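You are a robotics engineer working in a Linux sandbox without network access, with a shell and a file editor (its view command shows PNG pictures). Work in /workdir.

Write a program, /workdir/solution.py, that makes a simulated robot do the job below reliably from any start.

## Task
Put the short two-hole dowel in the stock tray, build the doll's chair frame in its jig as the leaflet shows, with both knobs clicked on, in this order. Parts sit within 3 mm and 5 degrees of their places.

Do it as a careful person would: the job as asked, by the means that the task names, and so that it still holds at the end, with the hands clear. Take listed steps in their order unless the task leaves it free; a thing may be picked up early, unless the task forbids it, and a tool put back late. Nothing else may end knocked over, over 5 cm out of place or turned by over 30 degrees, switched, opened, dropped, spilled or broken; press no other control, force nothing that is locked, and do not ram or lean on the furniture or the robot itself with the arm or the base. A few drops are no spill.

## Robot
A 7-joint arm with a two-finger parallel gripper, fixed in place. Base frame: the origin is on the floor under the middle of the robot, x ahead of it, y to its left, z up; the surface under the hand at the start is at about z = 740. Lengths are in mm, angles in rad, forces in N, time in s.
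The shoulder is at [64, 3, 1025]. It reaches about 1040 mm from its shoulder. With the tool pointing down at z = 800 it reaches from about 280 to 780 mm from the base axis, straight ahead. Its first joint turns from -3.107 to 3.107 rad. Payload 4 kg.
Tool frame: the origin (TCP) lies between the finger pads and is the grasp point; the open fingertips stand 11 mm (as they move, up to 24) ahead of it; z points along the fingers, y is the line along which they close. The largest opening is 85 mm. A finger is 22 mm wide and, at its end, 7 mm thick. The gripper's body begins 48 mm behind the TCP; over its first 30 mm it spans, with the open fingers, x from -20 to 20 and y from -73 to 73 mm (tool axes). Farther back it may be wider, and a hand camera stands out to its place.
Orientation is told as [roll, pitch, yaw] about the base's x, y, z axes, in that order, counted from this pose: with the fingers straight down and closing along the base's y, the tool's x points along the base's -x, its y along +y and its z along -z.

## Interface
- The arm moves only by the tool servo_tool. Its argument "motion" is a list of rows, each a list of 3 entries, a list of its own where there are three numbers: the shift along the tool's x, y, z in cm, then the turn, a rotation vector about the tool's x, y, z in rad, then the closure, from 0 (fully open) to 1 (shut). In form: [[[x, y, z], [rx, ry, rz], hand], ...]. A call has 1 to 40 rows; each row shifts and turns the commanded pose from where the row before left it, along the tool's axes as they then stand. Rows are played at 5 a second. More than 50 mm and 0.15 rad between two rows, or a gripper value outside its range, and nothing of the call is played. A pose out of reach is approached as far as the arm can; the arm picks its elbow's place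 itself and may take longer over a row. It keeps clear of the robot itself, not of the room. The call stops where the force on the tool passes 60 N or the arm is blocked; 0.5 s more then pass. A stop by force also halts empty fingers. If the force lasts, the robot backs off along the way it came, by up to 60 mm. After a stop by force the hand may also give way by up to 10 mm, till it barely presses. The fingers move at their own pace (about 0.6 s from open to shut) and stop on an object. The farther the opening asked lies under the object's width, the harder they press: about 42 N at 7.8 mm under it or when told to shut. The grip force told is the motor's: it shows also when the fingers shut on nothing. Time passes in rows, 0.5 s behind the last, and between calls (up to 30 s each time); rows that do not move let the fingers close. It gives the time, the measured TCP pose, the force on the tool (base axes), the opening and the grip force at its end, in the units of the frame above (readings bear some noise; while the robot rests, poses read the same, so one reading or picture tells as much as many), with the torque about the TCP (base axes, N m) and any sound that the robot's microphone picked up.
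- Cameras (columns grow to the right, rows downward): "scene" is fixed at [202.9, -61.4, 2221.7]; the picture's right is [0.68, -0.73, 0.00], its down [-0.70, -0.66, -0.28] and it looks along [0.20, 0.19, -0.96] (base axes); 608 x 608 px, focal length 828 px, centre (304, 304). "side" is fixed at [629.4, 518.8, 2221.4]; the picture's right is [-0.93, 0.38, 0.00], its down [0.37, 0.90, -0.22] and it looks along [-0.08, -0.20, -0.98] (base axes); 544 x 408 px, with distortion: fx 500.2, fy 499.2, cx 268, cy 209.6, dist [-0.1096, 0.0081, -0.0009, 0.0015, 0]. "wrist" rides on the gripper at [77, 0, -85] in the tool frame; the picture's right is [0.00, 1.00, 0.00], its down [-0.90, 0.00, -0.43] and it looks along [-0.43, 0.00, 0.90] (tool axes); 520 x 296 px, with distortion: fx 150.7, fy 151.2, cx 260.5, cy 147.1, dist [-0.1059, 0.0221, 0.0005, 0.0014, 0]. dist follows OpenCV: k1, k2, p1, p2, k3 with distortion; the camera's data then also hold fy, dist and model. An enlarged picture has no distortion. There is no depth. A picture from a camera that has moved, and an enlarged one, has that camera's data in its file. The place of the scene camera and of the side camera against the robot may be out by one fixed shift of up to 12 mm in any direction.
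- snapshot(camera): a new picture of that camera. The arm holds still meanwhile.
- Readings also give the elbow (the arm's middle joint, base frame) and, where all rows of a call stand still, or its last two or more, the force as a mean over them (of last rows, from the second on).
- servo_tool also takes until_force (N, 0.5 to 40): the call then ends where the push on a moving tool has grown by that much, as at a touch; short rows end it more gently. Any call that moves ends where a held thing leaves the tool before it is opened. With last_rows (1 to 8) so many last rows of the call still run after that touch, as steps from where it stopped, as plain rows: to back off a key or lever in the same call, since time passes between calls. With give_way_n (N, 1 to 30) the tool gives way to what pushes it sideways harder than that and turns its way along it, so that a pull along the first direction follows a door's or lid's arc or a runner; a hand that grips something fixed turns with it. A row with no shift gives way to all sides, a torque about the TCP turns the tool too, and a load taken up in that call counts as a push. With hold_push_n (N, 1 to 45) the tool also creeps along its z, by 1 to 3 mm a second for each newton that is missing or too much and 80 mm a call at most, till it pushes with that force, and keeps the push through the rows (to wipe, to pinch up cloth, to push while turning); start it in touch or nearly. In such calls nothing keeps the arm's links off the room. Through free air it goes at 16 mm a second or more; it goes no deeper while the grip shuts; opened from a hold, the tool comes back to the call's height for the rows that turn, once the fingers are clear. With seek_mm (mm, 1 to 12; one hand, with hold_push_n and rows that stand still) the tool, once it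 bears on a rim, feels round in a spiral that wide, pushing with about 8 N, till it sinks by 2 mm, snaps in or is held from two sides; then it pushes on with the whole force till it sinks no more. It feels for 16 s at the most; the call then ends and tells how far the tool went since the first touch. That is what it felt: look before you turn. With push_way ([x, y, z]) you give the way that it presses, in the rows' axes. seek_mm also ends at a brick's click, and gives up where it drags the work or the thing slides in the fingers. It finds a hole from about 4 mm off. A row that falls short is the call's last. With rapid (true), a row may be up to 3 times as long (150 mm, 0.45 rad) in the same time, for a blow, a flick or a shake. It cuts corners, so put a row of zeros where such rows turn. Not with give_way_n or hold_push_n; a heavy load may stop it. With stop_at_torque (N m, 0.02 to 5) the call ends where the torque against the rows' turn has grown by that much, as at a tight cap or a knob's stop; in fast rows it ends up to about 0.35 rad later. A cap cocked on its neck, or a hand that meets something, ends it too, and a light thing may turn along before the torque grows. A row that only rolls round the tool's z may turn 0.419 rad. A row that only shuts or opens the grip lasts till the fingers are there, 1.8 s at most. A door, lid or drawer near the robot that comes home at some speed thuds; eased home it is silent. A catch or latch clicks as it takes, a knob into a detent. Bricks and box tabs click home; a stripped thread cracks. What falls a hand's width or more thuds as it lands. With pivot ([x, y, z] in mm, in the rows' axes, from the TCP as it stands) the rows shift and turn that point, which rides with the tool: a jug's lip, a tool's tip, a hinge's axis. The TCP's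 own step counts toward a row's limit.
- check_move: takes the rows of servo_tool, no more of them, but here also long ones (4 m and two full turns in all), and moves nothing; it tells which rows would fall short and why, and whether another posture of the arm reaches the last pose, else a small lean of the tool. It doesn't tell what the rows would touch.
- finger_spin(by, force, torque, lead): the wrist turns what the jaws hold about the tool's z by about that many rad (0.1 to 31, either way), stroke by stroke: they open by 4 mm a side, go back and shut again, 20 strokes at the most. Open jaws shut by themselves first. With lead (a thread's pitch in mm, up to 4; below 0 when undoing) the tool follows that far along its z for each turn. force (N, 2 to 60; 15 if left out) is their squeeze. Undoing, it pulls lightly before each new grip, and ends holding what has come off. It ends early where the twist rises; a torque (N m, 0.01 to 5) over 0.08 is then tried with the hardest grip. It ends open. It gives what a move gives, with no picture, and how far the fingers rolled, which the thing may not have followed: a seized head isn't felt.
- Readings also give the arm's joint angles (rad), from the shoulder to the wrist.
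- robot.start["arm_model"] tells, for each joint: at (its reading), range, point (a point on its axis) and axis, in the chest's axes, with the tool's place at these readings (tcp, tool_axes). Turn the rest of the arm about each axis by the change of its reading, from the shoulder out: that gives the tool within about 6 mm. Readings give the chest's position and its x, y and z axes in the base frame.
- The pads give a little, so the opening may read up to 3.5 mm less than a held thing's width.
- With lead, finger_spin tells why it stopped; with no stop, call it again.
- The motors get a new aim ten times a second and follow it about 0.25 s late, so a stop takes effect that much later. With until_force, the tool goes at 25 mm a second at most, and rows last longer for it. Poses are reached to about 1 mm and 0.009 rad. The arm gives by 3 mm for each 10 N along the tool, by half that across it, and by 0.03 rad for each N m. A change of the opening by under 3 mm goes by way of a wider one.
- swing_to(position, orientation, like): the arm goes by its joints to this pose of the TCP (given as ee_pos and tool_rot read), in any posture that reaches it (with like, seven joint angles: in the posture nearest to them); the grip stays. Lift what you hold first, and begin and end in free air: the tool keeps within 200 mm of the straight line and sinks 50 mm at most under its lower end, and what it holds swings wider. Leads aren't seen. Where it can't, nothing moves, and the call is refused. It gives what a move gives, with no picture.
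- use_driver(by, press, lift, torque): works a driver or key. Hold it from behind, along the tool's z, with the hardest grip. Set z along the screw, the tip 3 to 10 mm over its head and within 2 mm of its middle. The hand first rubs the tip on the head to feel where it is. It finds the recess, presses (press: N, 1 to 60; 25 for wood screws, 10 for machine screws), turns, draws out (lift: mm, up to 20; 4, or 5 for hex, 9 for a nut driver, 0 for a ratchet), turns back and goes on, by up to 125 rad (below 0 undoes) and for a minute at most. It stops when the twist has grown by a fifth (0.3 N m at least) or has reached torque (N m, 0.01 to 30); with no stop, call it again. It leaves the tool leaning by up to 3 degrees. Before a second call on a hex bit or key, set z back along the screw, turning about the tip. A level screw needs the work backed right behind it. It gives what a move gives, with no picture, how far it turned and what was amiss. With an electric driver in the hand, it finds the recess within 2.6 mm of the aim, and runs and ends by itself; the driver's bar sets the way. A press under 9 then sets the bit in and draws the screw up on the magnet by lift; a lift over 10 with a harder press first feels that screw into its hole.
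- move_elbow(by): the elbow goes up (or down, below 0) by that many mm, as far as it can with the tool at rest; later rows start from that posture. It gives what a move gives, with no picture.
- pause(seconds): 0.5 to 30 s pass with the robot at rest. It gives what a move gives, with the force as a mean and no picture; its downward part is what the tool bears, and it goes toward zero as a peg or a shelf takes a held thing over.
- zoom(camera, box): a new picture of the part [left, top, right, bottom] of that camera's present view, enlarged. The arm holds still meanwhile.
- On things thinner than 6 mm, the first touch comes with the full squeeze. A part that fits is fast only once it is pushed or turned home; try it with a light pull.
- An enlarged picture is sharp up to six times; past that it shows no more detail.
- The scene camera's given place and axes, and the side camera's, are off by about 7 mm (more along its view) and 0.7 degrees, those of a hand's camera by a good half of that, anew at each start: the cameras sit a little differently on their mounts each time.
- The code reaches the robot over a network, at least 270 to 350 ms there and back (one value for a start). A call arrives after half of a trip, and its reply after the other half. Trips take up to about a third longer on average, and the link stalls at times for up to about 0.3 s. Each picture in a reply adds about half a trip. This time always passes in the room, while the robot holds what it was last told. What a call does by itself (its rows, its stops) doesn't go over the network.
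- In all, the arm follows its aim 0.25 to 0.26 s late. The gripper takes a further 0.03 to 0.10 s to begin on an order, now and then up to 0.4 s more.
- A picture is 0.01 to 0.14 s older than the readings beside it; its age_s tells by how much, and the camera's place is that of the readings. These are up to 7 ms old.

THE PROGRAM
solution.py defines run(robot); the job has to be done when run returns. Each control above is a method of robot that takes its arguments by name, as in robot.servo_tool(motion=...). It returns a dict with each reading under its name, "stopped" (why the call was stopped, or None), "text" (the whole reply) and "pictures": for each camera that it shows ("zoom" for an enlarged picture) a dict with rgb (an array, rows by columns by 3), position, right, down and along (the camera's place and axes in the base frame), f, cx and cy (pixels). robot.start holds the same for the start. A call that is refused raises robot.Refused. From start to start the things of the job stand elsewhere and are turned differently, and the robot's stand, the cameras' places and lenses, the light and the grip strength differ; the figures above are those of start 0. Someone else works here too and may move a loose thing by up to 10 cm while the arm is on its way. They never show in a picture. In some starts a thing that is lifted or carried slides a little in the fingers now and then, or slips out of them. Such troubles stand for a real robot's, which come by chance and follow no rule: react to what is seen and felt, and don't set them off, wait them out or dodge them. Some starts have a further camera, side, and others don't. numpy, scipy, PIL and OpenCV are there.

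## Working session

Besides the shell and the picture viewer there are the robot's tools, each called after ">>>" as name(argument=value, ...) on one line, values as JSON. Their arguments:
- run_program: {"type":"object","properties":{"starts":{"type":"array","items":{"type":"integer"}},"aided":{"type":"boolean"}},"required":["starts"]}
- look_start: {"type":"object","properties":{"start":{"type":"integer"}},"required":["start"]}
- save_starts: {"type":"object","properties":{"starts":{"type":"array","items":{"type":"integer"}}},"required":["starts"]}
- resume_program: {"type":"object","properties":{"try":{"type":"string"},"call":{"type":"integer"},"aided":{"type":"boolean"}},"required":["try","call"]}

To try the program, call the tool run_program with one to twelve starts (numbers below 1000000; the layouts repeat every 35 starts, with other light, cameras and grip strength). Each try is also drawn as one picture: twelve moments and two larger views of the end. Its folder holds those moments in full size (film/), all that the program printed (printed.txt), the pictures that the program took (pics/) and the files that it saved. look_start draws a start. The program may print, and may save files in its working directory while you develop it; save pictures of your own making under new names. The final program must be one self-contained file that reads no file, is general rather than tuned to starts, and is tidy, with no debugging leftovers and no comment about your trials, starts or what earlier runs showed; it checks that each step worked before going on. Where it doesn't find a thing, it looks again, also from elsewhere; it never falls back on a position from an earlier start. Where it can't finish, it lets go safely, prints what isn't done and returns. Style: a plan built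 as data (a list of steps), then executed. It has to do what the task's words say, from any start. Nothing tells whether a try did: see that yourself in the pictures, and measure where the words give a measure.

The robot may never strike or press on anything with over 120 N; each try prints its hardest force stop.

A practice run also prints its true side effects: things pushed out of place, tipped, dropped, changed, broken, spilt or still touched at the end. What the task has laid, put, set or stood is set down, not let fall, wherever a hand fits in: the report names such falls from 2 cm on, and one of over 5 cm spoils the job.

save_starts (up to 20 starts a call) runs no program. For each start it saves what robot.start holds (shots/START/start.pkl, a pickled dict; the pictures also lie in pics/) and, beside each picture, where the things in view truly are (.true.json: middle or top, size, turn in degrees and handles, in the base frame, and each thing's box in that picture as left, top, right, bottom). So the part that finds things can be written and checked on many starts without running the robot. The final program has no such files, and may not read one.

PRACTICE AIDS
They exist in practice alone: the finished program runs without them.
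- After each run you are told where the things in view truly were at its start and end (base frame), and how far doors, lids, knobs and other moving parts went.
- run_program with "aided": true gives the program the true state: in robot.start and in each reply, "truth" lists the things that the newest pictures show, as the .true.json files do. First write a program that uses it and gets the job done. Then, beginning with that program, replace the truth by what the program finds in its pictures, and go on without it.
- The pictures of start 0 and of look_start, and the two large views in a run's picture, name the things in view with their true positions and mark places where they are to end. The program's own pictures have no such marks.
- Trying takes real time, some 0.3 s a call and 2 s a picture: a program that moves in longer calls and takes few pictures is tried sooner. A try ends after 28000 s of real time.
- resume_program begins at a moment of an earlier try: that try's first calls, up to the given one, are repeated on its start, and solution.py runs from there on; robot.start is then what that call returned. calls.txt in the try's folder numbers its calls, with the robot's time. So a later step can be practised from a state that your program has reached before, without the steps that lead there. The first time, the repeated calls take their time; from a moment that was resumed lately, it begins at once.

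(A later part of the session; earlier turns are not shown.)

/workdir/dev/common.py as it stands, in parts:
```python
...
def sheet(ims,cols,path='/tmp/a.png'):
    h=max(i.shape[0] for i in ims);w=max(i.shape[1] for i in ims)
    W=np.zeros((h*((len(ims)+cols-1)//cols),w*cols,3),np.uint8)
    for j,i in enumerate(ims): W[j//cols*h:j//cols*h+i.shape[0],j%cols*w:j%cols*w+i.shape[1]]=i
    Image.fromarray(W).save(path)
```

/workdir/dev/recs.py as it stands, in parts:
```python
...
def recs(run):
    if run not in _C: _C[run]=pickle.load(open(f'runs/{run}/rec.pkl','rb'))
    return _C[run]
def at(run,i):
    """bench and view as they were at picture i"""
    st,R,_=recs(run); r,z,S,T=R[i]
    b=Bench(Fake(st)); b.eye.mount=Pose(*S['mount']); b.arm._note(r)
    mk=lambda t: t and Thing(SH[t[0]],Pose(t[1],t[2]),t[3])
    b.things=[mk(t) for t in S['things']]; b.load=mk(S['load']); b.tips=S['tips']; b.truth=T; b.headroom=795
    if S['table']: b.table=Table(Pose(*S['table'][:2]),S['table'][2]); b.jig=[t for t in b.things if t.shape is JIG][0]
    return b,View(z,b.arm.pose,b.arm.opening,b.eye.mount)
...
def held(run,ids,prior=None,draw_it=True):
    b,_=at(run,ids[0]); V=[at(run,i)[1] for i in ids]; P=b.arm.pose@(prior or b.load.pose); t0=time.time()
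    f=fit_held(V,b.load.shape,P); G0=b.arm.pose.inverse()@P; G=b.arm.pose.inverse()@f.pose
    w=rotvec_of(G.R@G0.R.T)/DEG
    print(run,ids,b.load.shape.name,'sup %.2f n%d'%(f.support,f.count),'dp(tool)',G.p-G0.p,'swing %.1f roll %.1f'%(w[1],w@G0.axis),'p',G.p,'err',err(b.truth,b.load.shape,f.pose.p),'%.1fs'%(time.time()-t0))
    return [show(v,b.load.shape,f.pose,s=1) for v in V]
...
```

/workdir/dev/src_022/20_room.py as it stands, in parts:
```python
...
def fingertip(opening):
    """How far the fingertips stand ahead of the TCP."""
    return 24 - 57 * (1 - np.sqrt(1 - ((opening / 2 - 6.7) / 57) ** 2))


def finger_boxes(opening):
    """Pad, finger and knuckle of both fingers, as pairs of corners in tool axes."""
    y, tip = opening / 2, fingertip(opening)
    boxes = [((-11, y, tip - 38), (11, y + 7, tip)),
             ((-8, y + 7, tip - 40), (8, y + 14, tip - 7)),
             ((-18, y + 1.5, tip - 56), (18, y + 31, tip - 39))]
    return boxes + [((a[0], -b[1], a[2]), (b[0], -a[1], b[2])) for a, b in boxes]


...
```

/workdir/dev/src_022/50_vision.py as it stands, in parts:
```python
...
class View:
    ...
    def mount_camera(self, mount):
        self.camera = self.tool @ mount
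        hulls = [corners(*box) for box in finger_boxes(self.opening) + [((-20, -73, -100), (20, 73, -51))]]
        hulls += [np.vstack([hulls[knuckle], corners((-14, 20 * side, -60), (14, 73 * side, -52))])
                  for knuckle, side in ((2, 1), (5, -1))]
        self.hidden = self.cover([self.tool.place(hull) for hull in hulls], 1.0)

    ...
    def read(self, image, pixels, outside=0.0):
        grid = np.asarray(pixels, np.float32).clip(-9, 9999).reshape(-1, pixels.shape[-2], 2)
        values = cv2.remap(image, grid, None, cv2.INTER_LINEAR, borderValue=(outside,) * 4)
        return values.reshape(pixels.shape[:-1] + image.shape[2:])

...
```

```bash
cd /workdir && cat dev/recs.py dev/heldall.py dev/log.py dev/build.sh dev/lg.sh dev/stats.py dev/resume.py; ls dev; ls runs; du -sh runs; df -h . | tail -1
```

```text
exec(open('/workdir/dev/common.py').read())
SH={s.name:s for s in list(globals().values()) if isinstance(s,Shape)}
class Fake:
    def __init__(s,st): s.start=st
_C={}
def recs(run):
    if run not in _C: _C[run]=pickle.load(open(f'runs/{run}/rec.pkl','rb'))
    return _C[run]
def at(run,i):
    """bench and view as they were at picture i"""
    st,R,_=recs(run); r,z,S,T=R[i]
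    b=Bench(Fake(st)); b.eye.mount=Pose(*S['mount']); b.arm._note(r)
    mk=lambda t: t and Thing(SH[t[0]],Pose(t[1],t[2]),t[3])
    b.things=[mk(t) for t in S['things']]; b.load=mk(S['load']); b.tips=S['tips']; b.truth=T; b.headroom=795
    if S['table']: b.table=Table(Pose(*S['table'][:2]),S['table'][2]); b.jig=[t for t in b.things if t.shape is JIG][0]
    return b,View(z,b.arm.pose,b.arm.opening,b.eye.mount)
def believed(b): return b.things+([Thing(b.load.shape,b.arm.pose@b.load.pose)] if b.load else [])
if __name__=='__main__' and sys.argv[0].endswith('recs.py'):
    run=sys.argv[1]; ims=[]; s=float(os.environ.get('S',1))
    for i in sys.argv[2:]:
        b,v=at(run,int(i)); im=draw(v,[] if os.environ.get('RAW') else believed(b),s); cv2.putText(im,i,(4,16),0,.6,(255,255,0),2); ims.append(im)
    sheet(ims,int(os.environ.get('C',2 if s>1 else 3)))
def show(v,shape,pose,hid=None,s=1.5,w=0.7):
    im=draw(v,[],s); P,n,t,d,_=edges(v,shape,pose,w,v.hidden if hid is None else hid); u=v.project(pose.place(P)); miss=np.sum(n*(t-u),1)
    for a,m,k in zip((u+.5)*s-.5,miss,d): cv2.circle(im,tuple(a.round().astype(int)),1,(0,0,255) if k<=.3 else (0,200,0) if abs(m)<1.5 else (255,0,0),-1)
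    return im
def measured(run):
    import re
    L=open(f'runs/{run}/log.txt').read().split('\n'); out=[]
    for a,b in zip(L,L[1:]):
        m=re.search(r'> measure +<(.*?) \[(.*?)\]',a)
        if m and 'rec' in b: out.append((int(b.split()[-1]),m[1],np.array(m[2].split(),float)))
    return out
NAME={'tray':'tray inside','rack':'rest','rod':'rod','sleeve':'sleeve','knob':'end knob','orange bead':'bead','green bead':'bead','rail':'four','dowel':'two','rail or dowel':'hole'}
def err(T,shape,p):
    T=[t for t in T or [] if NAME.get(shape.name,'?') in t['name']]
    return min((p-t.get('centre',t.get('top')) for t in T),key=length).round(1) if T else None
def held(run,ids,prior=None,draw_it=True):
    b,_=at(run,ids[0]); V=[at(run,i)[1] for i in ids]; P=b.arm.pose@(prior or b.load.pose); t0=time.time()
    f=fit_held(V,b.load.shape,P); G0=b.arm.pose.inverse()@P; G=b.arm.pose.inverse()@f.pose
    w=rotvec_of(G.R@G0.R.T)/DEG
    print(run,ids,b.load.shape.name,'sup %.2f n%d'%(f.support,f.count),'dp(tool)',G.p-G0.p,'swing %.1f roll %.1f'%(w[1],w@G0.axis),'p',G.p,'err',err(b.truth,b.load.shape,f.pose.p),'%.1fs'%(time.time()-t0))
    return [show(v,b.load.shape,f.pose,s=1) for v in V]
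def final(run,pos=None):
    """Builder in the run's last state, with the arm as in the last logged reply"""
    st,R,S=recs(run); B=Builder(Fake(st)); b=B.bench; b.eye.mount=Pose(*S['mount']); b.arm._note(R[-1][0])
    mk=lambda t: t and Thing(SH[t[0]],Pose(t[1],t[2]),t[3])
    b.things=[mk(t) for t in S['things']]; b.load=mk(S['load']); B.tips=S['tips']; b.headroom=795
    b.table=Table(Pose(*S['table'][:2]),S['table'][2]); b.jig=[t for t in b.things if t.shape is JIG][0]
    return B
def builder(run,i):
    B=Builder(Fake(recs(run)[0])); b,v=at(run,i); B.bench,B.arm,B.eye,B.tips=b,b.arm,b.eye,b.tips; B.planner=Planner(b); return B
exec(open('/workdir/dev/recs.py').read())
import re
for run in sys.argv[1:]:
    L=open(f'runs/{run}/log.txt').read().split('\n')
    for i,l in enumerate(L):
        if '> measure_load' in l:
            ids=[]
            for m in L[i+1:i+5]:
                if 'zoom rec' in m: ids.append(int(m.split()[-1]))
            old=[m for m in L[i+1:i+12] if '< fit_held' in m]
            b,_=at(run,ids[0])
            if b.load.shape in (ROD,RAIL,DOWEL) or os.environ.get('ALL'):
                V=[at(run,j)[1] for j in ids]; f=fit_held(V,b.load.shape,b.arm.pose@b.load.pose)
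                po=np.array(re.search(r'Fit\(\[(.*?)\]',old[0])[1].split(),float)
                print(run,ids,b.load.shape.name,'sup %.2f n%d'%(f.support,f.count),'old',re.search(r'sup.*\)',old[0])[0],'d',f.pose.p-po,'err',err(b.truth,b.load.shape,f.pose.p))

# ---- development logging
import pickle as _pk, time as _time, traceback as _tb, functools as _ft
np.set_printoptions(precision=1, suppress=True, linewidth=200)
_LOG = []; _REC = []; _D = [0]; _T = [0.0]; _CALL = [0]
def _l(*a): _LOG.append('%6.1f #%-4d %s%s' % (_T[0], _CALL[0], '  ' * _D[0], ' '.join(str(x) for x in a)))
class _Proxy:
    def __init__(s, r): s.r = r; s.start = r.start; s.Refused = r.Refused; s.truth = None
    def __getattr__(s, n):
        f = getattr(s.r, n)
        def g(**k):
            try: r = f(**k)
            except s.r.Refused as e:
                _l('REFUSED', n, e); raise
            _CALL[0] += 1; _T[0] = r.get('t', _T[0])
            if 'truth' in r: s.truth = r['truth']
            o = {a: b for a, b in k.items() if a not in ('motion', 'like', 'position', 'orientation', 'box', 'camera')}
            if n in ('zoom', 'snapshot'): _l('.', n, 'rec', len(_REC))
            else:
                ex = {a: b for a, b in r.items() if a not in ('t','ee_pos','tool_rot','ft_force','mean force','wrist_torque','grip_width','gripper_force','joint angles','stopped','text','pictures','truth','elbow','chest position','chest axes') and not a.startswith('joints allow')}
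                _l('.', n, len(k.get('motion', [])), o or '', np.array(r['ee_pos']), 'F', np.array(r.get('mean force', r['ft_force'])), 'w', r['grip_width'], r['gripper_force'], r['stopped'] or '', ex or '')
                if r['stopped'] or ex: _TXT.append((_CALL[0], r['text']))
            return r
        return g
_TXT = []
def _show(x):
    if isinstance(x, Fit): return 'Fit(%s ax%s sup %.2f n%d)' % (x.pose.p, (x.pose.axis * 100), x.support, x.count)
    if isinstance(x, Thing): return '<%s %s>' % (x.shape.name, x.pose.p)
    if isinstance(x, Step): return x.text
    if isinstance(x, Shape): return x.name
    if isinstance(x, Hold):
        G = x.grip.pose
        return 'Hold(lean %.0f roll %.0f p%s tilt %.0f yroll %.0f cost %.1f q%s)' % (np.degrees(np.arctan2(G.axis[0], -G.axis[2])), np.degrees(np.arcsin(G.R[1, 0])), G.p, np.degrees(np.arccos(-x.tool.R[2, 2])), np.degrees(np.arcsin(x.tool.R[2, 1])), x.cost, x.posture)
    if isinstance(x, Pose): return 'Pose(%s ax%s)' % (x.p, x.axis * 100)
    if isinstance(x, (list, tuple)): return '[%s]' % ', '.join(_show(y) for y in x) if len(x) < 4 else '[%d]' % len(x)
    if isinstance(x, (bool, np.bool_, int, float, np.ndarray, str)): return str(x)
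    return ''
def _wrap(owner, name):
    f = owner[name] if isinstance(owner, dict) else getattr(owner, name)
    def g(*a, **k):
        _l('>', name, *[_show(x) for x in a]); _D[0] += 1; t0 = _time.process_time()
        try:
            r = f(*a, **k)
        except Trouble as e:
            _D[0] -= 1; _l('!', name, e); raise
        _D[0] -= 1; t0 = _time.process_time() - t0
        if r is not None or t0 > 3: _l('<', name, _show(r), 'cpu %.0f' % t0 if t0 > 3 else '')
        return r
    if isinstance(owner, dict): owner[name] = g
    else: setattr(owner, name, g)
for _n, _f in list(vars(Builder).items()):
    if callable(_f) and not isinstance(_f, staticmethod) and not _n.startswith('_') and _n not in ('seats', 'seat', 'rise', 'entry', 'tray', 'holding', 'check_load', 'tool_for', 'depth'): _wrap(Builder, _n)
for _n in ('travel', 'survey', 'take_stock', 'find_again', 'gone_from_view', 'measure', 'search_for', 'confirm'): _wrap(Bench, _n)
_fit = fit
def fit(views, shape, pose, *a, **k):
    r = _fit(views, shape, pose, *a, **k)
    if shape is ROD_TIP: _l('tip', 0, round(r.support, 2), r.count, r.pose.place(2 * ROD_HALF * UP) - pose.place(2 * ROD_HALF * UP))
    return r
_wrap(Planner, 'picks'); _wrap(globals(), 'fit_held')
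_B = []
_init = Builder.__init__
def _i(self, robot): _init(self, robot); _B.append(self)
Builder.__init__ = _i
def _state(b):
    P = lambda t: t and (t.shape.name, t.pose.p.copy(), t.pose.R.copy(), t.fixed)
    return dict(things=[P(t) for t in b.things], load=P(b.load), mount=(b.eye.mount.p, b.eye.mount.R), table=b.table and (b.table.pose.p.copy(), b.table.pose.R, b.table.half), tips=dict(_B[0].tips), call=_CALL[0])
def _sh(self, box):
    r = self.robot.zoom(camera="wrist", box=(np.tile(self.size, 2) * box).tolist())
    z = r["pictures"]["zoom"]
    _REC.append(({k: v for k, v in self.arm.reply.items() if k not in ('pictures', 'text')}, z, _state(_B[0].bench), r.get('truth')))
    return View(z, self.arm.pose, self.arm.opening, self.mount)
Eye.shoot = _sh
_run = run
def run(robot):
    try: _run(_Proxy(robot))
    except Exception: print(_tb.format_exc()[-900:])
    finally:
        open('log.txt', 'w').write('\n'.join(_LOG) + '\n')
        open('texts.txt', 'w').write('\n'.join('#%d %s' % t for t in _TXT) + '\n')
        _pk.dump((robot.start, _REC, _state(_B[0].bench)), open('rec.pkl', 'wb'))
        print('t', _T[0], 'calls', _CALL[0], 'pics', len(_REC))
cd /workdir; if [ "$1" = final ]; then cat src/*.py > solution.py; else cat src/*.py dev/log.py > solution.py; fi; python -m py_compile solution.py && wc -l solution.py
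# usage: lg.sh run from to (call numbers)
awk -v a=$2 -v b=$3 '{n=substr($2,2)+0; if(n>=a&&n<=b)print}' /workdir/runs/$1/log.txt | sed -e 's/ *{"joints allow.*//' -e 's/: the force on the tool changed.*/ TOUCH/' -e 's/servo_tool/sv/' -e "s/'until_force'/uf/" | grep -v '< travel *$' | grep -v 'search_for  tray$' | tr -s ' ' | cut -c1-${4:-190}
"""python dev/stats.py RUNPREFIX...: supports by context, probes, binds, troubles"""
import sys,re,glob,collections,numpy as np
runs=sorted(r for p in sys.argv[1:] for r in glob.glob('/workdir/runs/%s*'%p))
S=collections.defaultdict(list)
for run in runs:
    try: L=open(run+'/log.txt').read().split('\n')
    except: continue
    name=run.split('/')[-1]; ctx=''; ev=[]; shape=None; prior=None
    for l in L:
        m=re.match(r' *([\d.]+) #(\d+) *?( *)([<>!.]|REFUSED|tip) (\S+) ?(.*)',l)
        if not m: continue
        t,c,_,k,f,rest=m.groups()
        if k=='>':
            if f in('confirm','inspect','pick_up','fit_in'): ctx=f
            if f=='measure': shape=re.search(r'<(.*?) \[',rest)[1]; p0=np.array(re.search(r'\[(.*?)\]',rest)[1].split(),float)
            if f=='fit_held': shape=re.search(r'\] (.*?) Pose',rest)[1]; p0=np.array(re.search(r'Pose\(\[(.*?)\]',rest)[1].split(),float); a0=np.array(re.search(r'ax\[(.*?)\]',rest)[1].split(),float)
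            if f=='enter': n=rest.split('[')[-1]; probes=locals().get('probes',0)+1
            if f=='fit_in': probes=0
            if f in('sink','press_home') and probes>1: ev.append('#%s %s probes %d'%(c,shape,probes))
            if f=='set_aside': ev.append('#%s set_aside'%c)
            if f=='sink': ctx='sink'; touches=0
            if f=='let_go':
                if ctx=='sink' and touches!=1: ev.append('#%s %s sink touches %d'%(c,shape,touches))
                ctx=''
        if k=='.' and 'stopped in row' in rest and ctx=='sink': touches+=1
        if k=='.' and f=='servo_tool' and ctx=='confirm' : ctx='grip'
        if k=='<' and f in('measure','fit_held'):
            sup=float(re.search(r'sup ([\d.]+)',rest)[1]); p=np.array(re.search(r'Fit\(\[(.*?)\]',rest)[1].split(),float); a=np.array(re.search(r'ax\[(.*?)\]',rest)[1].split(),float)
            d=np.linalg.norm(p-p0); S[('held' if f=='fit_held' else ctx,shape)].append((sup,d,'%s#%s'%(name[-7:].lstrip('_start'),c)))
            if f=='fit_held' and (d>2.5 or np.linalg.norm(a-a0)>4): ev.append('#%s %s slid %s ang %.0f sup %.2f'%(c,shape,(p-p0).round(1),np.linalg.norm(a-a0)*.573,sup))
        if k=='tip': S[('tip','')].append((float(rest.split()[0]),np.linalg.norm(np.array(re.search(r'\[(.*?)\]',rest)[1].split(),float)),'#'+c))
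        if k=='!' and f in('fetch','fit_in','inspect','survey'): ev.append('#%s ! %s'%(c,rest[:60]))
        if k=='REFUSED': ev.append('#%s refused'%c)
    print(name,'; '.join(ev))
for k in sorted(S):
    v=sorted(S[k]); d=np.array([x[1] for x in v]); print('%-8s %-12s n%-3d med %.2f dmed %.1f dmax %.1f low'%(*k,len(v),v[len(v)//2][0],np.median(d),d.max()),' '.join('%.2f(%s)'%(x[0],x[2]) for x in v[:4]))

def resumed(robot, run, call, closure=None):
    """A Builder in the state that the run had at its last picture up to the call."""
    st, R, _ = _pk.load(open('/workdir/runs/%s/rec.pkl' % run, 'rb'))
    S = [r[2] for r in R if r[2]['call'] <= call][-1]
    now = robot.start; robot = _Proxy(robot); robot.start = st
    B = Builder(robot); b = B.bench
    SH = {s.name: s for s in list(globals().values()) if isinstance(s, Shape)}
    mk = lambda t: t and Thing(SH[t[0]], Pose(t[1], t[2]), t[3])
    b.eye.mount = Pose(*S['mount']); b.things = [mk(t) for t in S['things']]; b.load = mk(S['load']); B.tips = S['tips']; b.headroom = 795
    b.table = Table(Pose(*S['table'][:2]), S['table'][2]); b.jig = [t for t in b.things if t.shape is JIG][0]
    b.arm._note(now); b.arm._take_aim()
    b.arm.closure = closure if closure is not None else 1 - ((2 * b.load.shape.radius - SQUEEZE) if b.load else b.arm.opening) / 85
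    return B
def run(robot):
    try: main(robot)
    except Exception: print(_tb.format_exc()[-900:])
    finally:
        open('log.txt', 'w').write('\n'.join(_LOG) + '\n')
        open('texts.txt', 'w').write('\n'.join('#%d %s' % t for t in _TXT) + '\n')
        _pk.dump((_B[0].arm.robot.start, _REC, _state(_B[0].bench)), open('rec.pkl', 'wb'))
ba0.py
base0.py
build.sh
colours.py
common.py
det.py
dry.py
expA.py
expB.py
expC.py
expD.py
expS.py
geom.py
gripview.py
heldall.py
lay.py
lg.sh
load.py
log.py
main2.py
main3.py
plan.py
rec.py
recs.py
resume.py
src_015
src_022
stats.py
survey_main.py
003_start0
004_start33
005_start33
006_start33
007_start0
007_start16
007_start29
007_start8
009_start0
009_start20
010_start1
010_start16
010_start2
010_start29
010_start3
010_start4
011_start1
012_start1
013_start1
014_start1
015_start1
015_start3
015_start5
015_start6
016_start0
016_start10
016_start11
016_start12
016_start16
016_start2
016_start20
016_start29
016_start4
016_start7
016_start8
016_start9
017_start20
018_start20
019_start20
020_start16
020_start20
020_start29
021_start13
021_start14
022_start16
022_start20
022_start29
022_start8
1.8G	runs
/dev/vda        252G  3.4G   78G   5% /
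```

```bash
cd /workdir && cat dev/common.py; sh dev/lg.sh 022_start16 76 104 200; S=2 python dev/recs.py 022_start16 21 22 31 32
```

```text
import pickle,sys,json,glob,time,os
from PIL import Image
os.chdir('/workdir')
for _f in sorted(glob.glob('/workdir/src/*.py')): exec(compile(open(_f).read(),_f,'exec'))
np.set_printoptions(precision=2,suppress=True,linewidth=170)
def truth(i):
    i%=35
    s=pickle.load(open(f'shots/{i}/start.pkl','rb'));T={}
    for c in s['pictures']:
        for t in json.load(open(f'shots/{i}/pics/000_{c}.true.json'))['things']:
            T[(t['name'],tuple(t.get('centre',t.get('top'))))]=t
    return s,list(T.values())
def pose_of(r): return Pose(np.array(r['ee_pos']),Rotation.from_euler('xyz',r['tool_rot']).as_matrix()@DOWNWARD)
def cam_of(c): return Pose(np.array(c['position']),np.column_stack([c['right'],c['down'],c['along']]))
def draw(view,things,s=2,col=(255,0,0),im=None):
    if im is None:
        im=cv2.resize(view.rgb,None,fx=s,fy=s,interpolation=cv2.INTER_CUBIC)
        cs,_=cv2.findContours(cv2.resize(view.hidden,None,fx=s,fy=s),cv2.RETR_LIST,cv2.CHAIN_APPROX_SIMPLE); cv2.drawContours(im,cs,-1,(0,120,255),1)
    for t in things:
        P,n,pol=outline(view,t.shape,t.pose)
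        for u in (view.project(t.pose.place(P))+0.5)*s-0.5:
            if abs(u).max()<5000: cv2.circle(im,(int(round(u[0]*16)),int(round(u[1]*16))),10,col,-1,cv2.LINE_AA,4)
    return im
def sheet(ims,cols,path='/tmp/a.png'):
    h=max(i.shape[0] for i in ims);w=max(i.shape[1] for i in ims)
    W=np.zeros((h*((len(ims)+cols-1)//cols),w*cols,3),np.uint8)
    for j,i in enumerate(ims): W[j//cols*h:j//cols*h+i.shape[0],j%cols*w:j%cols*w+i.shape[1]]=i
    Image.fromarray(W).save(path)
 209.8 #76 . sv 10 [ 520.3 -462.2 847.2] F [0.1 0.2 0.3] w 12.0 30.2 
 209.8 #76 < fetch cpu 9
 209.8 #76 > fit_in stand the first rod in the jig
 209.8 #76 > carry_to [36] 146.0
 209.8 #76 > travel [20]
 211.8 #77 . swing_to 0 [ 531.8 -474.5 927.2] F [-0.7 0.3 -0.2] w 12.0 30.7 
 217.3 #78 . swing_to 0 [ 500.1 -324.2 878.7] F [-0.3 -0.3 -0.5] w 12.0 30.8 
 222.6 #79 . swing_to 0 [ 494. -245.2 984.5] F [-0.7 0.4 -0.1] w 12.0 30.3 
 222.6 #79 < travel Hold(lean 85 roll -0 p[9.2 0. 8. ] tilt 85 yroll -0 cost 0.8 q[-1.4 1.1 -0.5 1.5 -0.9 1.5 2.4]) 
 224.0 #80 . sv 3 [ 494.1 -245.2 984.4] F [0.1 0.1 0.1] w 12.0 31.1 
 224.0 #80 < carry_to Pose([ 499.7 -238.3 846.8] ax[ 0. -0. 100.]) 
 224.0 #80 > enter stand the first rod in the jig [0, 0]
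 226.2 #81 . sv 7 [ 494. -245.5 876.4] F [-0.1 0. -0.4] w 12.0 30.4 
 226.2 #81 > measure_load 
 226.2 #82 . zoom rec 21
 226.2 #83 . zoom rec 22
 226.2 #83 > fit_held [, ] rod Pose([ 499.6 -238.7 884.9] ax[ 0.3 0.3 100. ])
 226.2 #83 < fit_held Fit([ 498.2 -240.3 880.1] ax[-4.2 -4.7 99.8] sup 0.97 n189) 
 230.1 #84 . sv 4 [ 496. -243.5 868.2] F [ 0.5 0.2 -0.3] w 12.0 31.0 
 232.5 #85 . sv 8 {uf: 7} [ 495.9 -243.7 857.7] F [-0.1 0. 3.9] w 12.0 31.0 
 232.5 #85 < enter True 
 232.5 #85 > sink stand the first rod in the jig
 233.8 #86 . sv 2 {uf: 5} [ 496.1 -243.4 857.6] F [0.7 0.8 0.7] w 12.0 30.4 stopped in row 2 TOUCH
 236.8 #87 . sv 11 [ 495.3 -243.9 857.9] F [ 0.4 0.2 -0.1] w 12.0 30.4 
 238.2 #88 . sv 3 {uf: 5} [ 495.3 -244. 857.9] F [1.9 0.2 0.8] w 12.0 30.8 stopped in row 3 TOUCH
 241.2 #89 . sv 11 [ 495. -243.6 857.9] F [0.2 0. 0.2] w 12.0 31.0 
 242.6 #90 . sv 3 {uf: 6} [ 495.1 -243.7 857.9] F [0.5 0.8 0.8] w 12.0 30.9 stopped in row 3 TOUCH
 245.6 #91 . sv 11 [ 495.2 -243.8 857.9] F [-0.3 0.9 0. ] w 12.0 30.6 
 247.0 #92 . sv 3 {uf: 8} [ 495.7 -243.9 857.7] F [-0.6 -0.2 1.4] w 12.0 30.5 stopped in row 3 TOUCH
 250.0 #93 . sv 11 [ 495.1 -243.5 857.7] F [0.1 0. 0.3] w 12.0 30.3 
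 251.6 #94 . sv 3 {uf: 10} [ 495. -244.2 857.3] F [-0.8 0.1 0.6] w 12.0 30.6 stopped in row 3 TOUCH
 251.6 #94 > let_go 146.0
 253.1 #95 . sv 2 [ 495. -244.2 857.2] F [ 0.1 -0. 0.1] w 19.1 0.0 
 256.5 #96 . sv 13 [ 495.2 -243.3 1003.5] F [0.1 0.1 0. ] w 19.1 0.0 
 256.5 #96 > inspect stand the first rod in the jig
 256.5 #96 > travel [18]
 258.1 #97 . swing_to 0 [ 495. -244.1 1040.5] F [ 0.1 0.4 -0.4] w 19.1 0.0 
 261.9 #98 . swing_to 0 [ 468. -144.4 985.8] F [ 0.3 -0.1 -0.9] w 19.1 0.0 
 265.7 #99 . swing_to 0 [ 446. -151.9 1052.1] F [ 0. 0. -0.3] w 19.1 0.0 
 267.1 #100 . sv 3 [ 446.1 -151.9 1051.9] F [-0.1 0.2 0.1] w 19.1 0.0 
 267.1 #100 > measure <rod [ 499.7 -238.3 846.8]>
 267.1 #101 . zoom rec 23
 267.1 #101 < measure Fit([ 499.9 -237.1 846.8] ax[ -0. -0. 100.] sup 0.07 n192) 
 267.1 #101 > travel [8]
 273.3 #102 . swing_to 0 [ 403.6 -197. 1001.2] F [-0.2 -0.2 0.2] w 19.1 0.1 
 274.7 #103 . sv 3 [ 403.7 -196.8 1001.2] F [ 0.1 -0.3 0. ] w 19.1 0.1 
 274.7 #103 > measure <rod [ 499.7 -238.3 846.8]>
 274.7 #104 . zoom rec 24
 274.7 #104 < measure Fit([ 498.6 -237.7 846.8] ax[ -0. 0. 100.] sup 0.11 n220) 
 274.7 #104 > look_for_lost stand the first rod in the jig [ 499.7 -238.3 846.8]
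 274.7 #104 > search_for rod [ 510.9 -353.9 802.2]
 274.7 #104 > travel [421]
```

View /tmp/a.png

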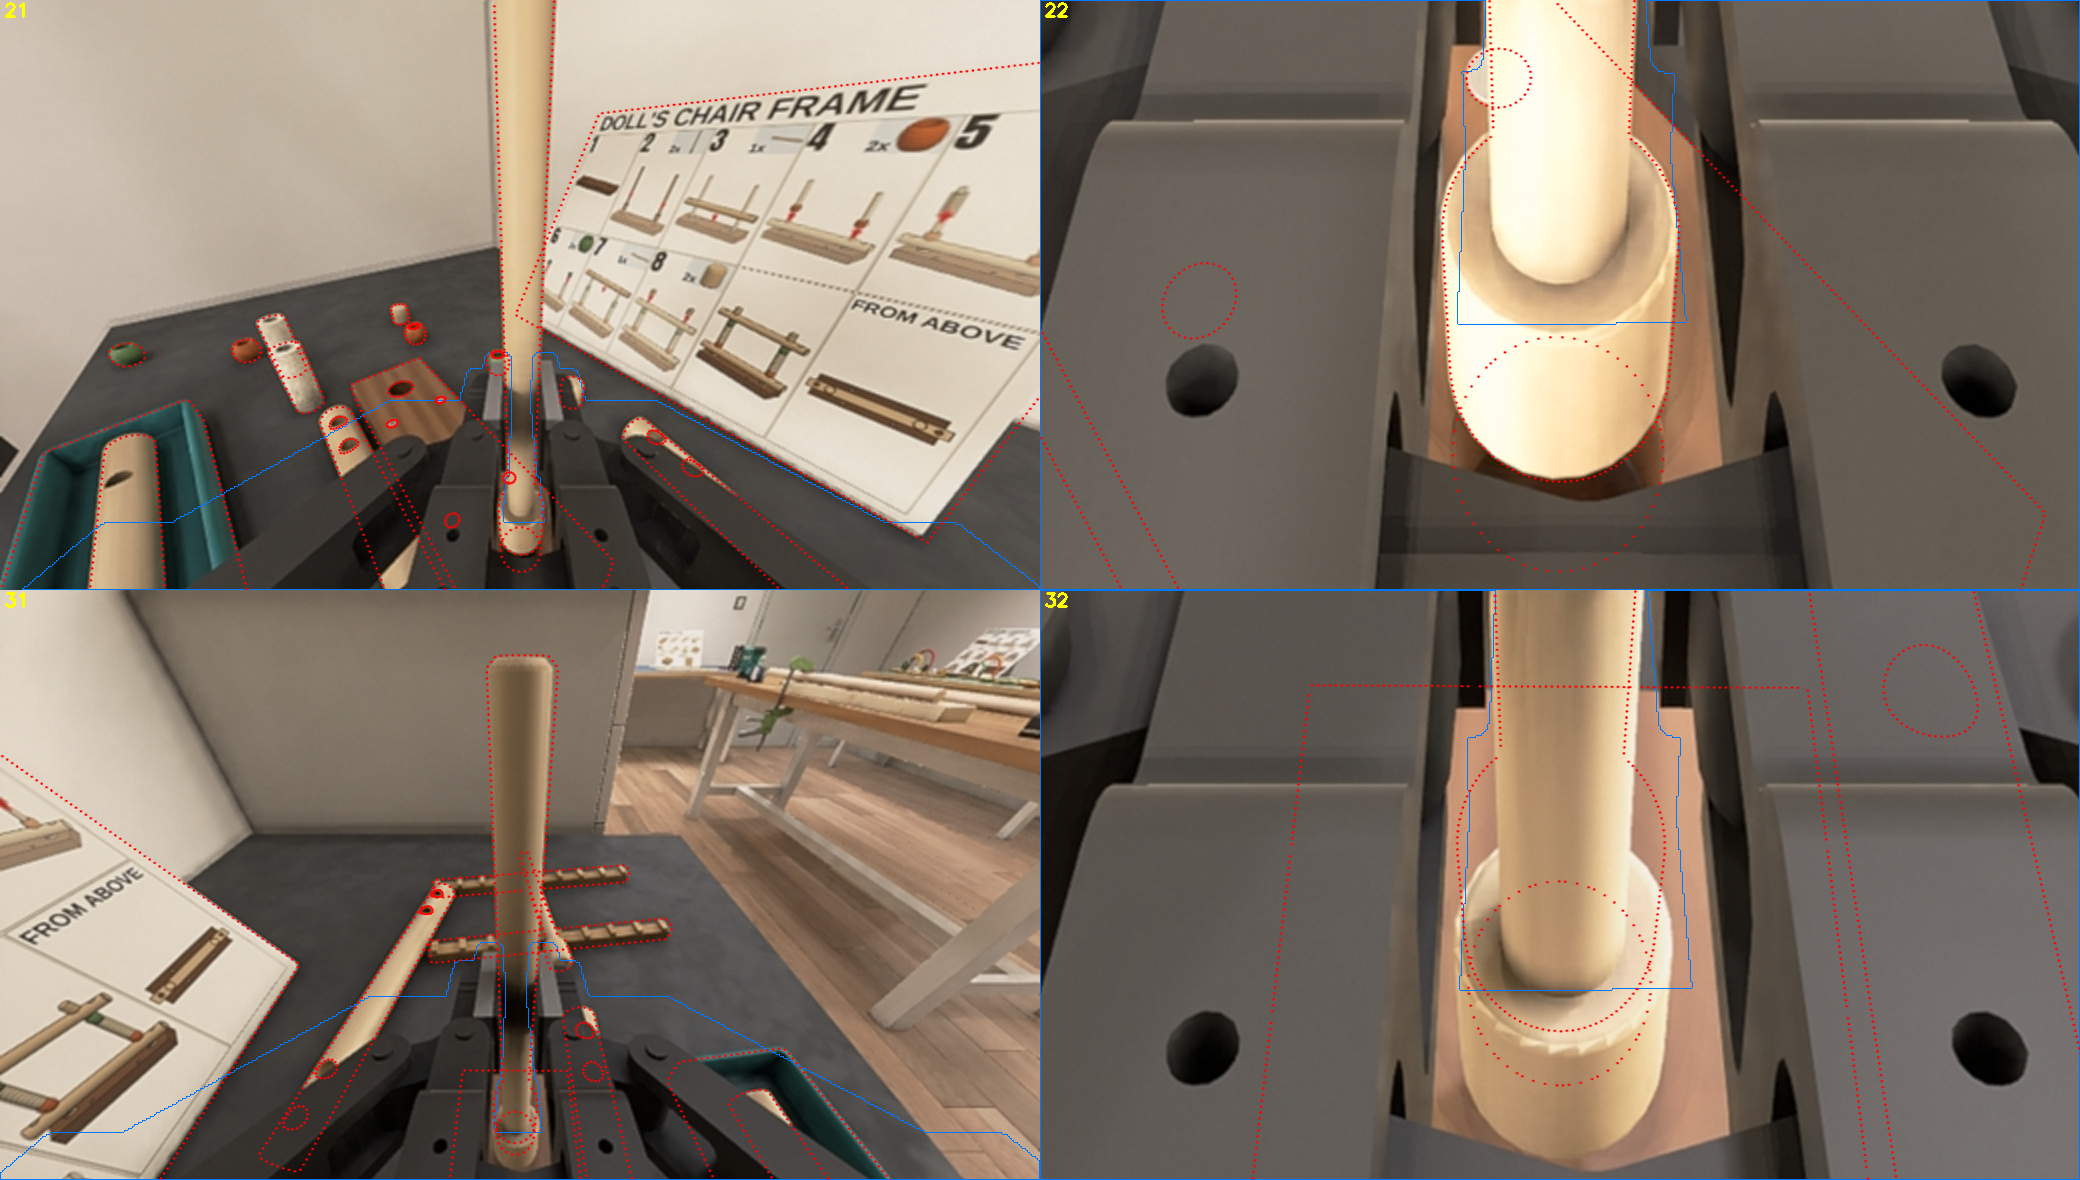

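```bash
cd /workdir && cat > /tmp/t.py <<'E'
exec(open('/workdir/dev/recs.py').read())
for run,i,pts in (('022_start16',22,[(1555,497),(1430,455),(1720,455),(1452,50),(1450,120),(1440,200),(1428,440),(1728,440),(1700,130),(1400,555)]),('022_start16',32,[(1570,1168-590),(1432,1125-590),(1728,1125-590),(1457,712-590),(1692,712-590),(1450,780-590),(1702,780-590)])):
    b,v=at(run,i); m=b.eye.mount; print(m.p,b.arm.opening,fingertip(b.arm.opening))
    for u in pts:
        px=np.array([(u[0]-1040)/2,u[1]/2]); d=m.R@np.append((px-v.centre)/v.f,1)
        print(u,*[ (m.p+d*(x-m.p[0])/d[0]).round(1) for x in (38,20,11,-11,-20)])
E
python /tmp/t.py
```

```text
[ 72.81  -1.63 -83.88] 12.0 23.995701592313083
(1555, 497) [ 38.   -1.4 -65.2] [ 20.   -1.3 -55.5] [ 11.   -1.2 -50.7] [-11.   -1.  -38.8] [-20.  -1. -34.]
(1430, 455) [ 38.   -3.9 -64.4] [ 20.   -5.1 -54.3] [ 11.   -5.7 -49.3] [-11.   -7.1 -37. ] [-20.   -7.7 -31.9]
(1720, 455) [ 38.    2.  -64.4] [ 20.    3.8 -54.3] [ 11.    4.8 -49.3] [-11.    7.1 -37. ] [-20.    8.  -31.9]
(1452, 50) [ 38.   -3.9 -54.6] [ 20.   -5.1 -39.4] [ 11.   -5.7 -31.9] [-11.   -7.2 -13.3] [-20.   -7.8  -5.8]
(1450, 120) [ 38.   -3.9 -56.6] [ 20.   -5.1 -42.6] [ 11.   -5.6 -35.5] [-11.   -7.1 -18.3] [-20.   -7.7 -11.3]
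(1440, 200) [ 38.   -4.  -58.8] [ 20.   -5.3 -45.8] [ 11.   -5.9 -39.3] [-11.   -7.4 -23.4] [-20.  -8. -17.]
(1428, 440) [ 38.   -4.  -64.1] [ 20.   -5.2 -53.9] [ 11.   -5.8 -48.8] [-11.   -7.3 -36.3] [-20.   -7.9 -31.2]
(1728, 440) [ 38.    2.2 -64.1] [ 20.    4.1 -53.9] [ 11.    5.1 -48.8] [-11.    7.5 -36.3] [-20.    8.5 -31.2]
(1700, 130) [ 38.    2.3 -56.9] [ 20.    4.3 -43. ] [ 11.    5.3 -36. ] [-11.    7.7 -19. ] [-20.    8.7 -12. ]
(1400, 555) [ 38.   -4.4 -66.2] [ 20.   -5.8 -57.1] [ 11.   -6.5 -52.5] [-11.   -8.3 -41.3] [-20.   -9.  -36.7]
[ 72.81  -1.63 -83.88] 12.1 23.996293739154655
(1570, 578) [ 38.   -1.2 -65.2] [ 20.   -1.  -55.6] [ 11.   -0.8 -50.8] [-11.   -0.6 -39. ] [-20.   -0.4 -34.1]
(1432, 535) [ 38.   -3.9 -64.4] [ 20.   -5.1 -54.4] [ 11.   -5.7 -49.4] [-11.   -7.2 -37.1] [-20.   -7.8 -32. ]
(1728, 535) [ 38.    2.  -64.4] [ 20.    3.9 -54.4] [ 11.    4.8 -49.4] [-11.    7.1 -37.1] [-20.   8. -32.]
(1457, 122) [ 38.   -3.9 -54.6] [ 20.   -5.1 -39.4] [ 11.   -5.7 -31.8] [-11.   -7.1 -13.3] [-20.   -7.7  -5.7]
(1692, 122) [ 38.    2.1 -54.6] [ 20.    4.  -39.4] [ 11.    5.  -31.8] [-11.    7.4 -13.3] [-20.    8.3  -5.7]
(1450, 190) [ 38.   -4.  -56.5] [ 20.   -5.2 -42.4] [ 11.   -5.8 -35.3] [-11.   -7.3 -18.1] [-20.   -7.9 -11. ]
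(1702, 190) [ 38.    2.2 -56.6] [ 20.    4.2 -42.4] [ 11.    5.1 -35.4] [-11.    7.6 -18.1] [-20.    8.5 -11. ]
```

```bash
cd /workdir && python dev/heldall.py 015_start1 015_start3 015_start5 015_start6 022_start8 022_start16 022_start20 022_start29 2>&1 | grep -v dowel > /tmp/held_old.txt; grep ' rod ' /tmp/held_old.txt | cut -c1-150
python - <<'E'
import re
p='/workdir/src/20_room.py'; s=open(p).read()
s=s.replace("((-18, y + 1.5, tip - 56)","((-18, y + 2.5, tip - 56)"); open(p,'w').write(s)
p='/workdir/src/50_vision.py'; s=open(p).read()
s=s.replace("(20, 73, -51))]]","(20, 73, -55))]]"); open(p,'w').write(s)
E
grep -n 'measure_load' -A3 runs/022_start16/log.txt | grep -E 'rec|fit_held' | sed -n 1,60p | cut -c1-100 | tr -s ' ' | tr '\n' ';' | cut -c1-2500
```

```text
015_start1 [19, 20] rod sup 0.96 n242 old sup 0.95 n215) d [-0.05 -0.25 -0.19] err [-0.3 -0.9 -1.8]
015_start1 [25, 26] rod sup 0.98 n250 old sup 0.98 n220) d [ 0.    0.   -0.03] err [-0.3  0.1 -0.7]
015_start3 [19, 20] rod sup 0.94 n183 old sup 0.95 n149) d [-0.03 -0.06 -0.  ] err [-0.1  0.4 -1. ]
015_start3 [25, 26] rod sup 0.87 n180 old sup 0.83 n145) d [-0.62  0.26 -0.51] err [-1.  -0.  -1.6]
015_start5 [19, 20] rod sup 0.96 n207 old sup 0.96 n194) d [-0.   -0.02 -0.07] err [-0.8 -0.5 -0.3]
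015_start5 [25, 26] rod sup 0.93 n209 old sup 0.92 n194) d [-0.05 -0.08 -0.04] err [-0.  0. -1.]
015_start6 [19, 20] rod sup 0.99 n224 old sup 0.99 n204) d [-0.04  0.01 -0.11] err [-0.1  0.5 -1.1]
015_start6 [25, 26] rod sup 0.96 n189 old sup 0.98 n168) d [ 0.   -0.08 -0.08] err [ 0.   0.1 -0.8]
015_start6 [27, 28] rod sup 0.99 n193 old sup 0.99 n175) d [ 0.03 -0.02 -0.  ] err [ 0.6  1.2 -0.8]
022_start8 [21, 22] rod sup 0.86 n199 old sup 0.86 n199) d [-0.02 -0.02  0.05] err [0.2 0.3 0. ]
022_start8 [28, 29] rod sup 0.90 n221 old sup 0.90 n221) d [-0.02  0.    0.04] err [ 0.1 -0.2  0.5]
022_start8 [30, 31] rod sup 0.88 n221 old sup 0.88 n221) d [ 0.02 -0.01  0.03] err [0.  0.9 0.4]
022_start16 [21, 22] rod sup 0.97 n189 old sup 0.97 n189) d [-0.03  0.01  0.01] err [-0.8 -1.3 -4.9]
022_start16 [31, 32] rod sup 0.97 n210 old sup 0.97 n210) d [ 0.03 -0.04 -0.02] err [ 0.   2.3 -0.8]
022_start16 [38, 39] rod sup 0.99 n196 old sup 0.99 n196) d [0.   0.01 0.01] err [ 0.6  0.  -0.5]
022_start20 [29, 30] rod sup 0.95 n226 old sup 0.95 n226) d [0.03 0.01 0.02] err [-0.8 -0.1  5. ]
022_start20 [36, 37] rod sup 0.98 n219 old sup 0.98 n219) d [ 0.03 -0.01  0.02] err [ 0.  -0.2  0.2]
022_start29 [21, 22] rod sup 0.99 n212 old sup 0.99 n212) d [0.01 0.04 0.01] err [ 0.2  0.2 -0.9]
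022_start29 [28, 29] rod sup 0.89 n170 old sup 0.89 n170) d [0.04 0.01 0.03] err [ 0.7 -1.5 -1.5]
116- 148.2 #55 . zoom rec 16;117- 148.2 #55 > fit_held [] rail or dowel Pose([ 328.7 -123.5 800.3] ax[-13.5 99.1 -;118- 148.2 #55 < fit_held Fit([ 328.7 -123.5 800.3] ax[-13.6 99.1 -0.1] sup 1.00 n131;187- 226.2 #82 . zoom rec 21;188- 226.2 #83 . zoom rec 22;189- 226.2 #83 > fit_held [, ] rod Pose([ 499.6 -238.7 884.9] ax[ 0.3 0.3 100. ]);288- 362.6 #130 . zoom rec 31;289- 362.6 #131 . zoom rec 32;290- 362.6 #131 > fit_held [, ] rod Pose([ 500. -237.6 885.2] ax[ 0.1 0.2 100. ]);359- 437.1 #160 . zoom rec 38;360- 437.1 #161 . zoom rec 39;361- 437.1 #161 > fit_held [, ] rod Pose([499.5 -61.9 884.4] ax[ -0.1 0.1 100. ]);435- 505.9 #191 . zoom rec 46;436- 505.9 #192 . zoom rec 47;437- 505.9 #193 . zoom rec 48;510- 583.3 #223 . zoom rec 55;511- 583.3 #223 > fit_held [] orange bead Pose([ 469.5 -237.8 976.8] ax[ 0. -0.5 100.;512- 583.3 #223 < fit_held Fit([ 469.4 -237.8 976.9] ax[ -0.2 -0.8 100. ] sup 0.93 n206;579- 653.0 #251 . zoom rec 62;580- 653.0 #251 > fit_held [] orange bead Pose([469.8 -61.7 977.2] ax[ -0.1 0. 100. ]);581- 653.0 #251 < fit_held Fit([469.8 -62.1 977.5] ax[ -0. 0.5 100. ] sup 0.88 n201) ;651- 753.4 #280 . zoom rec 69;652- 753.4 #280 > fit_held [] sleeve Pose([ 469.1 -237.3 999.9] ax[ 0.3 -0.1 100. ]);653- 753.4 #280 < fit_held Fit([ 469. -237.6 999.4] ax[ 0.6 0.2 100. ] sup 0.98 n177;720- 835.1 #308 . zoom rec 76;721- 835.1 #308 > fit_held [] sleeve Pose([469.9 -62.2 999.8] ax[ -0.1 -0. 100. ]);722- 835.1 #308 < fit_held Fit([470.1 -62.6 999.2] ax[ -0.1 0. 100. ] sup 0.91 n186) ;792- 901.6 #337 . zoom rec 83;793- 901.6 #337 > fit_held [] green bead Pose([ 469.8 -237.7 977.6] ax[ 0.8 0.3 100. ;794- 901.6 #337 < fit_held Fit([ 469.7 -237.9 978.2] ax[ 0.8 0.5 100.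 ] sup 0.82 n213;860- 959.4 #365 . zoom rec 90;861- 959.4 #365 > fit_held [] green bead Pose([471. -61.8 977.5] ax[ -0.1 0.1 100. ]);862- 959.4 #365 < fit_held Fit([471.1 -61.6 977.6] ax[ -0.2 -0.1 100. ] sup 0.92 n216) ;991-1111.2 #418 . zoom rec 103;992-1111.2 #419 . zoom rec 104;993-1111.2 #420 . zoom rec 105;1061-1195.0 #447 . zoom rec 110;1062-1195.0 #447 > fit_held [] knob Pose([ 469.3 -238.6 977.5] ax[ 0. -0.2 100. ]);1063-1195.0 #447 < fit_held Fit([ 469.2 -238.5 977.2] ax[ 0. -0.4 100. ] sup 0.91 n98;1126-1266.7 #473 . zoom rec 115;1127-1266.7 #473 > fit_held [] knob Pose([469.4 -62.1 977.7] ax[ 0.3 0.7 100. ]);1128-1266.7 #473 < fit_held Fit([469.2 -61.4 979.1] ax[-0.9 9.3 99.6] sup 0.90 n99) ;
```

```bash
cd /workdir && cat > /tmp/t.py <<'E'
exec(open('/workdir/dev/recs.py').read())
ims=[]
for run,ids in (('022_start16',[21,22]),('022_start16',[31,32]),('022_start20',[29,30]),('022_start29',[28,29]),('015_start3',[25,26]),('022_start8',[21,22])):
    ims+=held(run,ids)
    b,_=at(run,ids[0]); print([t for t in b.truth if 'rod' in t['name'] and t['centre'][2]>860])
sheet(ims,4)
E
python /tmp/t.py
```

```text
022_start16 [21, 22] rod sup 0.98 n247 dp(tool) [ 1.93 -0.23 -4.78] swing 2.4 roll 0.6 p [11.16 -0.23  3.25] err [-2.5 -3.1  2.2] 1.1s
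[{'name': 'knobbed rod', 'centre': [499.0, -239.0, 885.0], 'size': [22.0, 22.0, 202.0], 'yaw': 51.0, 'tilt': 0, 'foot_top_z': [784.0, 986.0]}]
022_start16 [31, 32] rod sup 0.98 n283 dp(tool) [-0.85 -0.04 -3.08] swing -4.9 roll 3.4 p [-10.31  -0.04   9.02] err [ 0.   1.6 -0.9] 1.0s
[{'name': 'knobbed rod', 'centre': [500.0, -236.0, 886.0], 'size': [22.0, 22.0, 202.0], 'yaw': -79.0, 'tilt': 6, 'foot_top_z': [784.0, 987.0]}]
022_start20 [29, 30] rod sup 0.96 n246 dp(tool) [-0.71  0.04 -0.69] swing -0.4 roll 0.3 p [ 9.58  0.04 10.3 ] err [-0.9 -0.1  4.9] 0.1s
[{'name': 'knobbed rod', 'centre': [500.0, -139.0, 879.0], 'size': [22.0, 22.0, 202.0], 'yaw': 50.0, 'tilt': 0, 'foot_top_z': [778.0, 980.0]}]
022_start29 [28, 29] rod sup 0.88 n269 dp(tool) [-0.12 -0.   -0.06] swing 0.1 roll 0.3 p [ 9.11 -0.   18.09] err [-0.   0.3 -0.1] 0.9s
[{'name': 'knobbed rod', 'centre': [432.0, 344.0, 885.0], 'size': [22.0, 22.0, 202.0], 'yaw': 111.0, 'tilt': 0, 'foot_top_z': [784.0, 985.0]}]
015_start3 [25, 26] rod sup 0.91 n273 dp(tool) [-2.74  0.16 -0.72] swing -1.2 roll -2.6 p [ 8.24  0.16 17.71] err [-0.7 -0.1 -1.3] 1.1s
[{'name': 'knobbed rod', 'centre': [467.0, 311.0, 884.0], 'size': [22.0, 22.0, 202.0], 'yaw': -19.0, 'tilt': 3, 'foot_top_z': [783.0, 985.0]}]
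022_start8 [21, 22] rod sup 0.89 n254 dp(tool) [ 0.11  0.06 -0.11] swing 0.0 roll 1.3 p [10.32  0.06 13.78] err [0.2 0.3 0.1] 1.0s
[{'name': 'knobbed rod', 'centre': [326.0, -525.0, 883.0], 'size': [22.0, 22.0, 202.0], 'yaw': -133.0, 'tilt': 0, 'foot_top_z': [782.0, 984.0]}]
```

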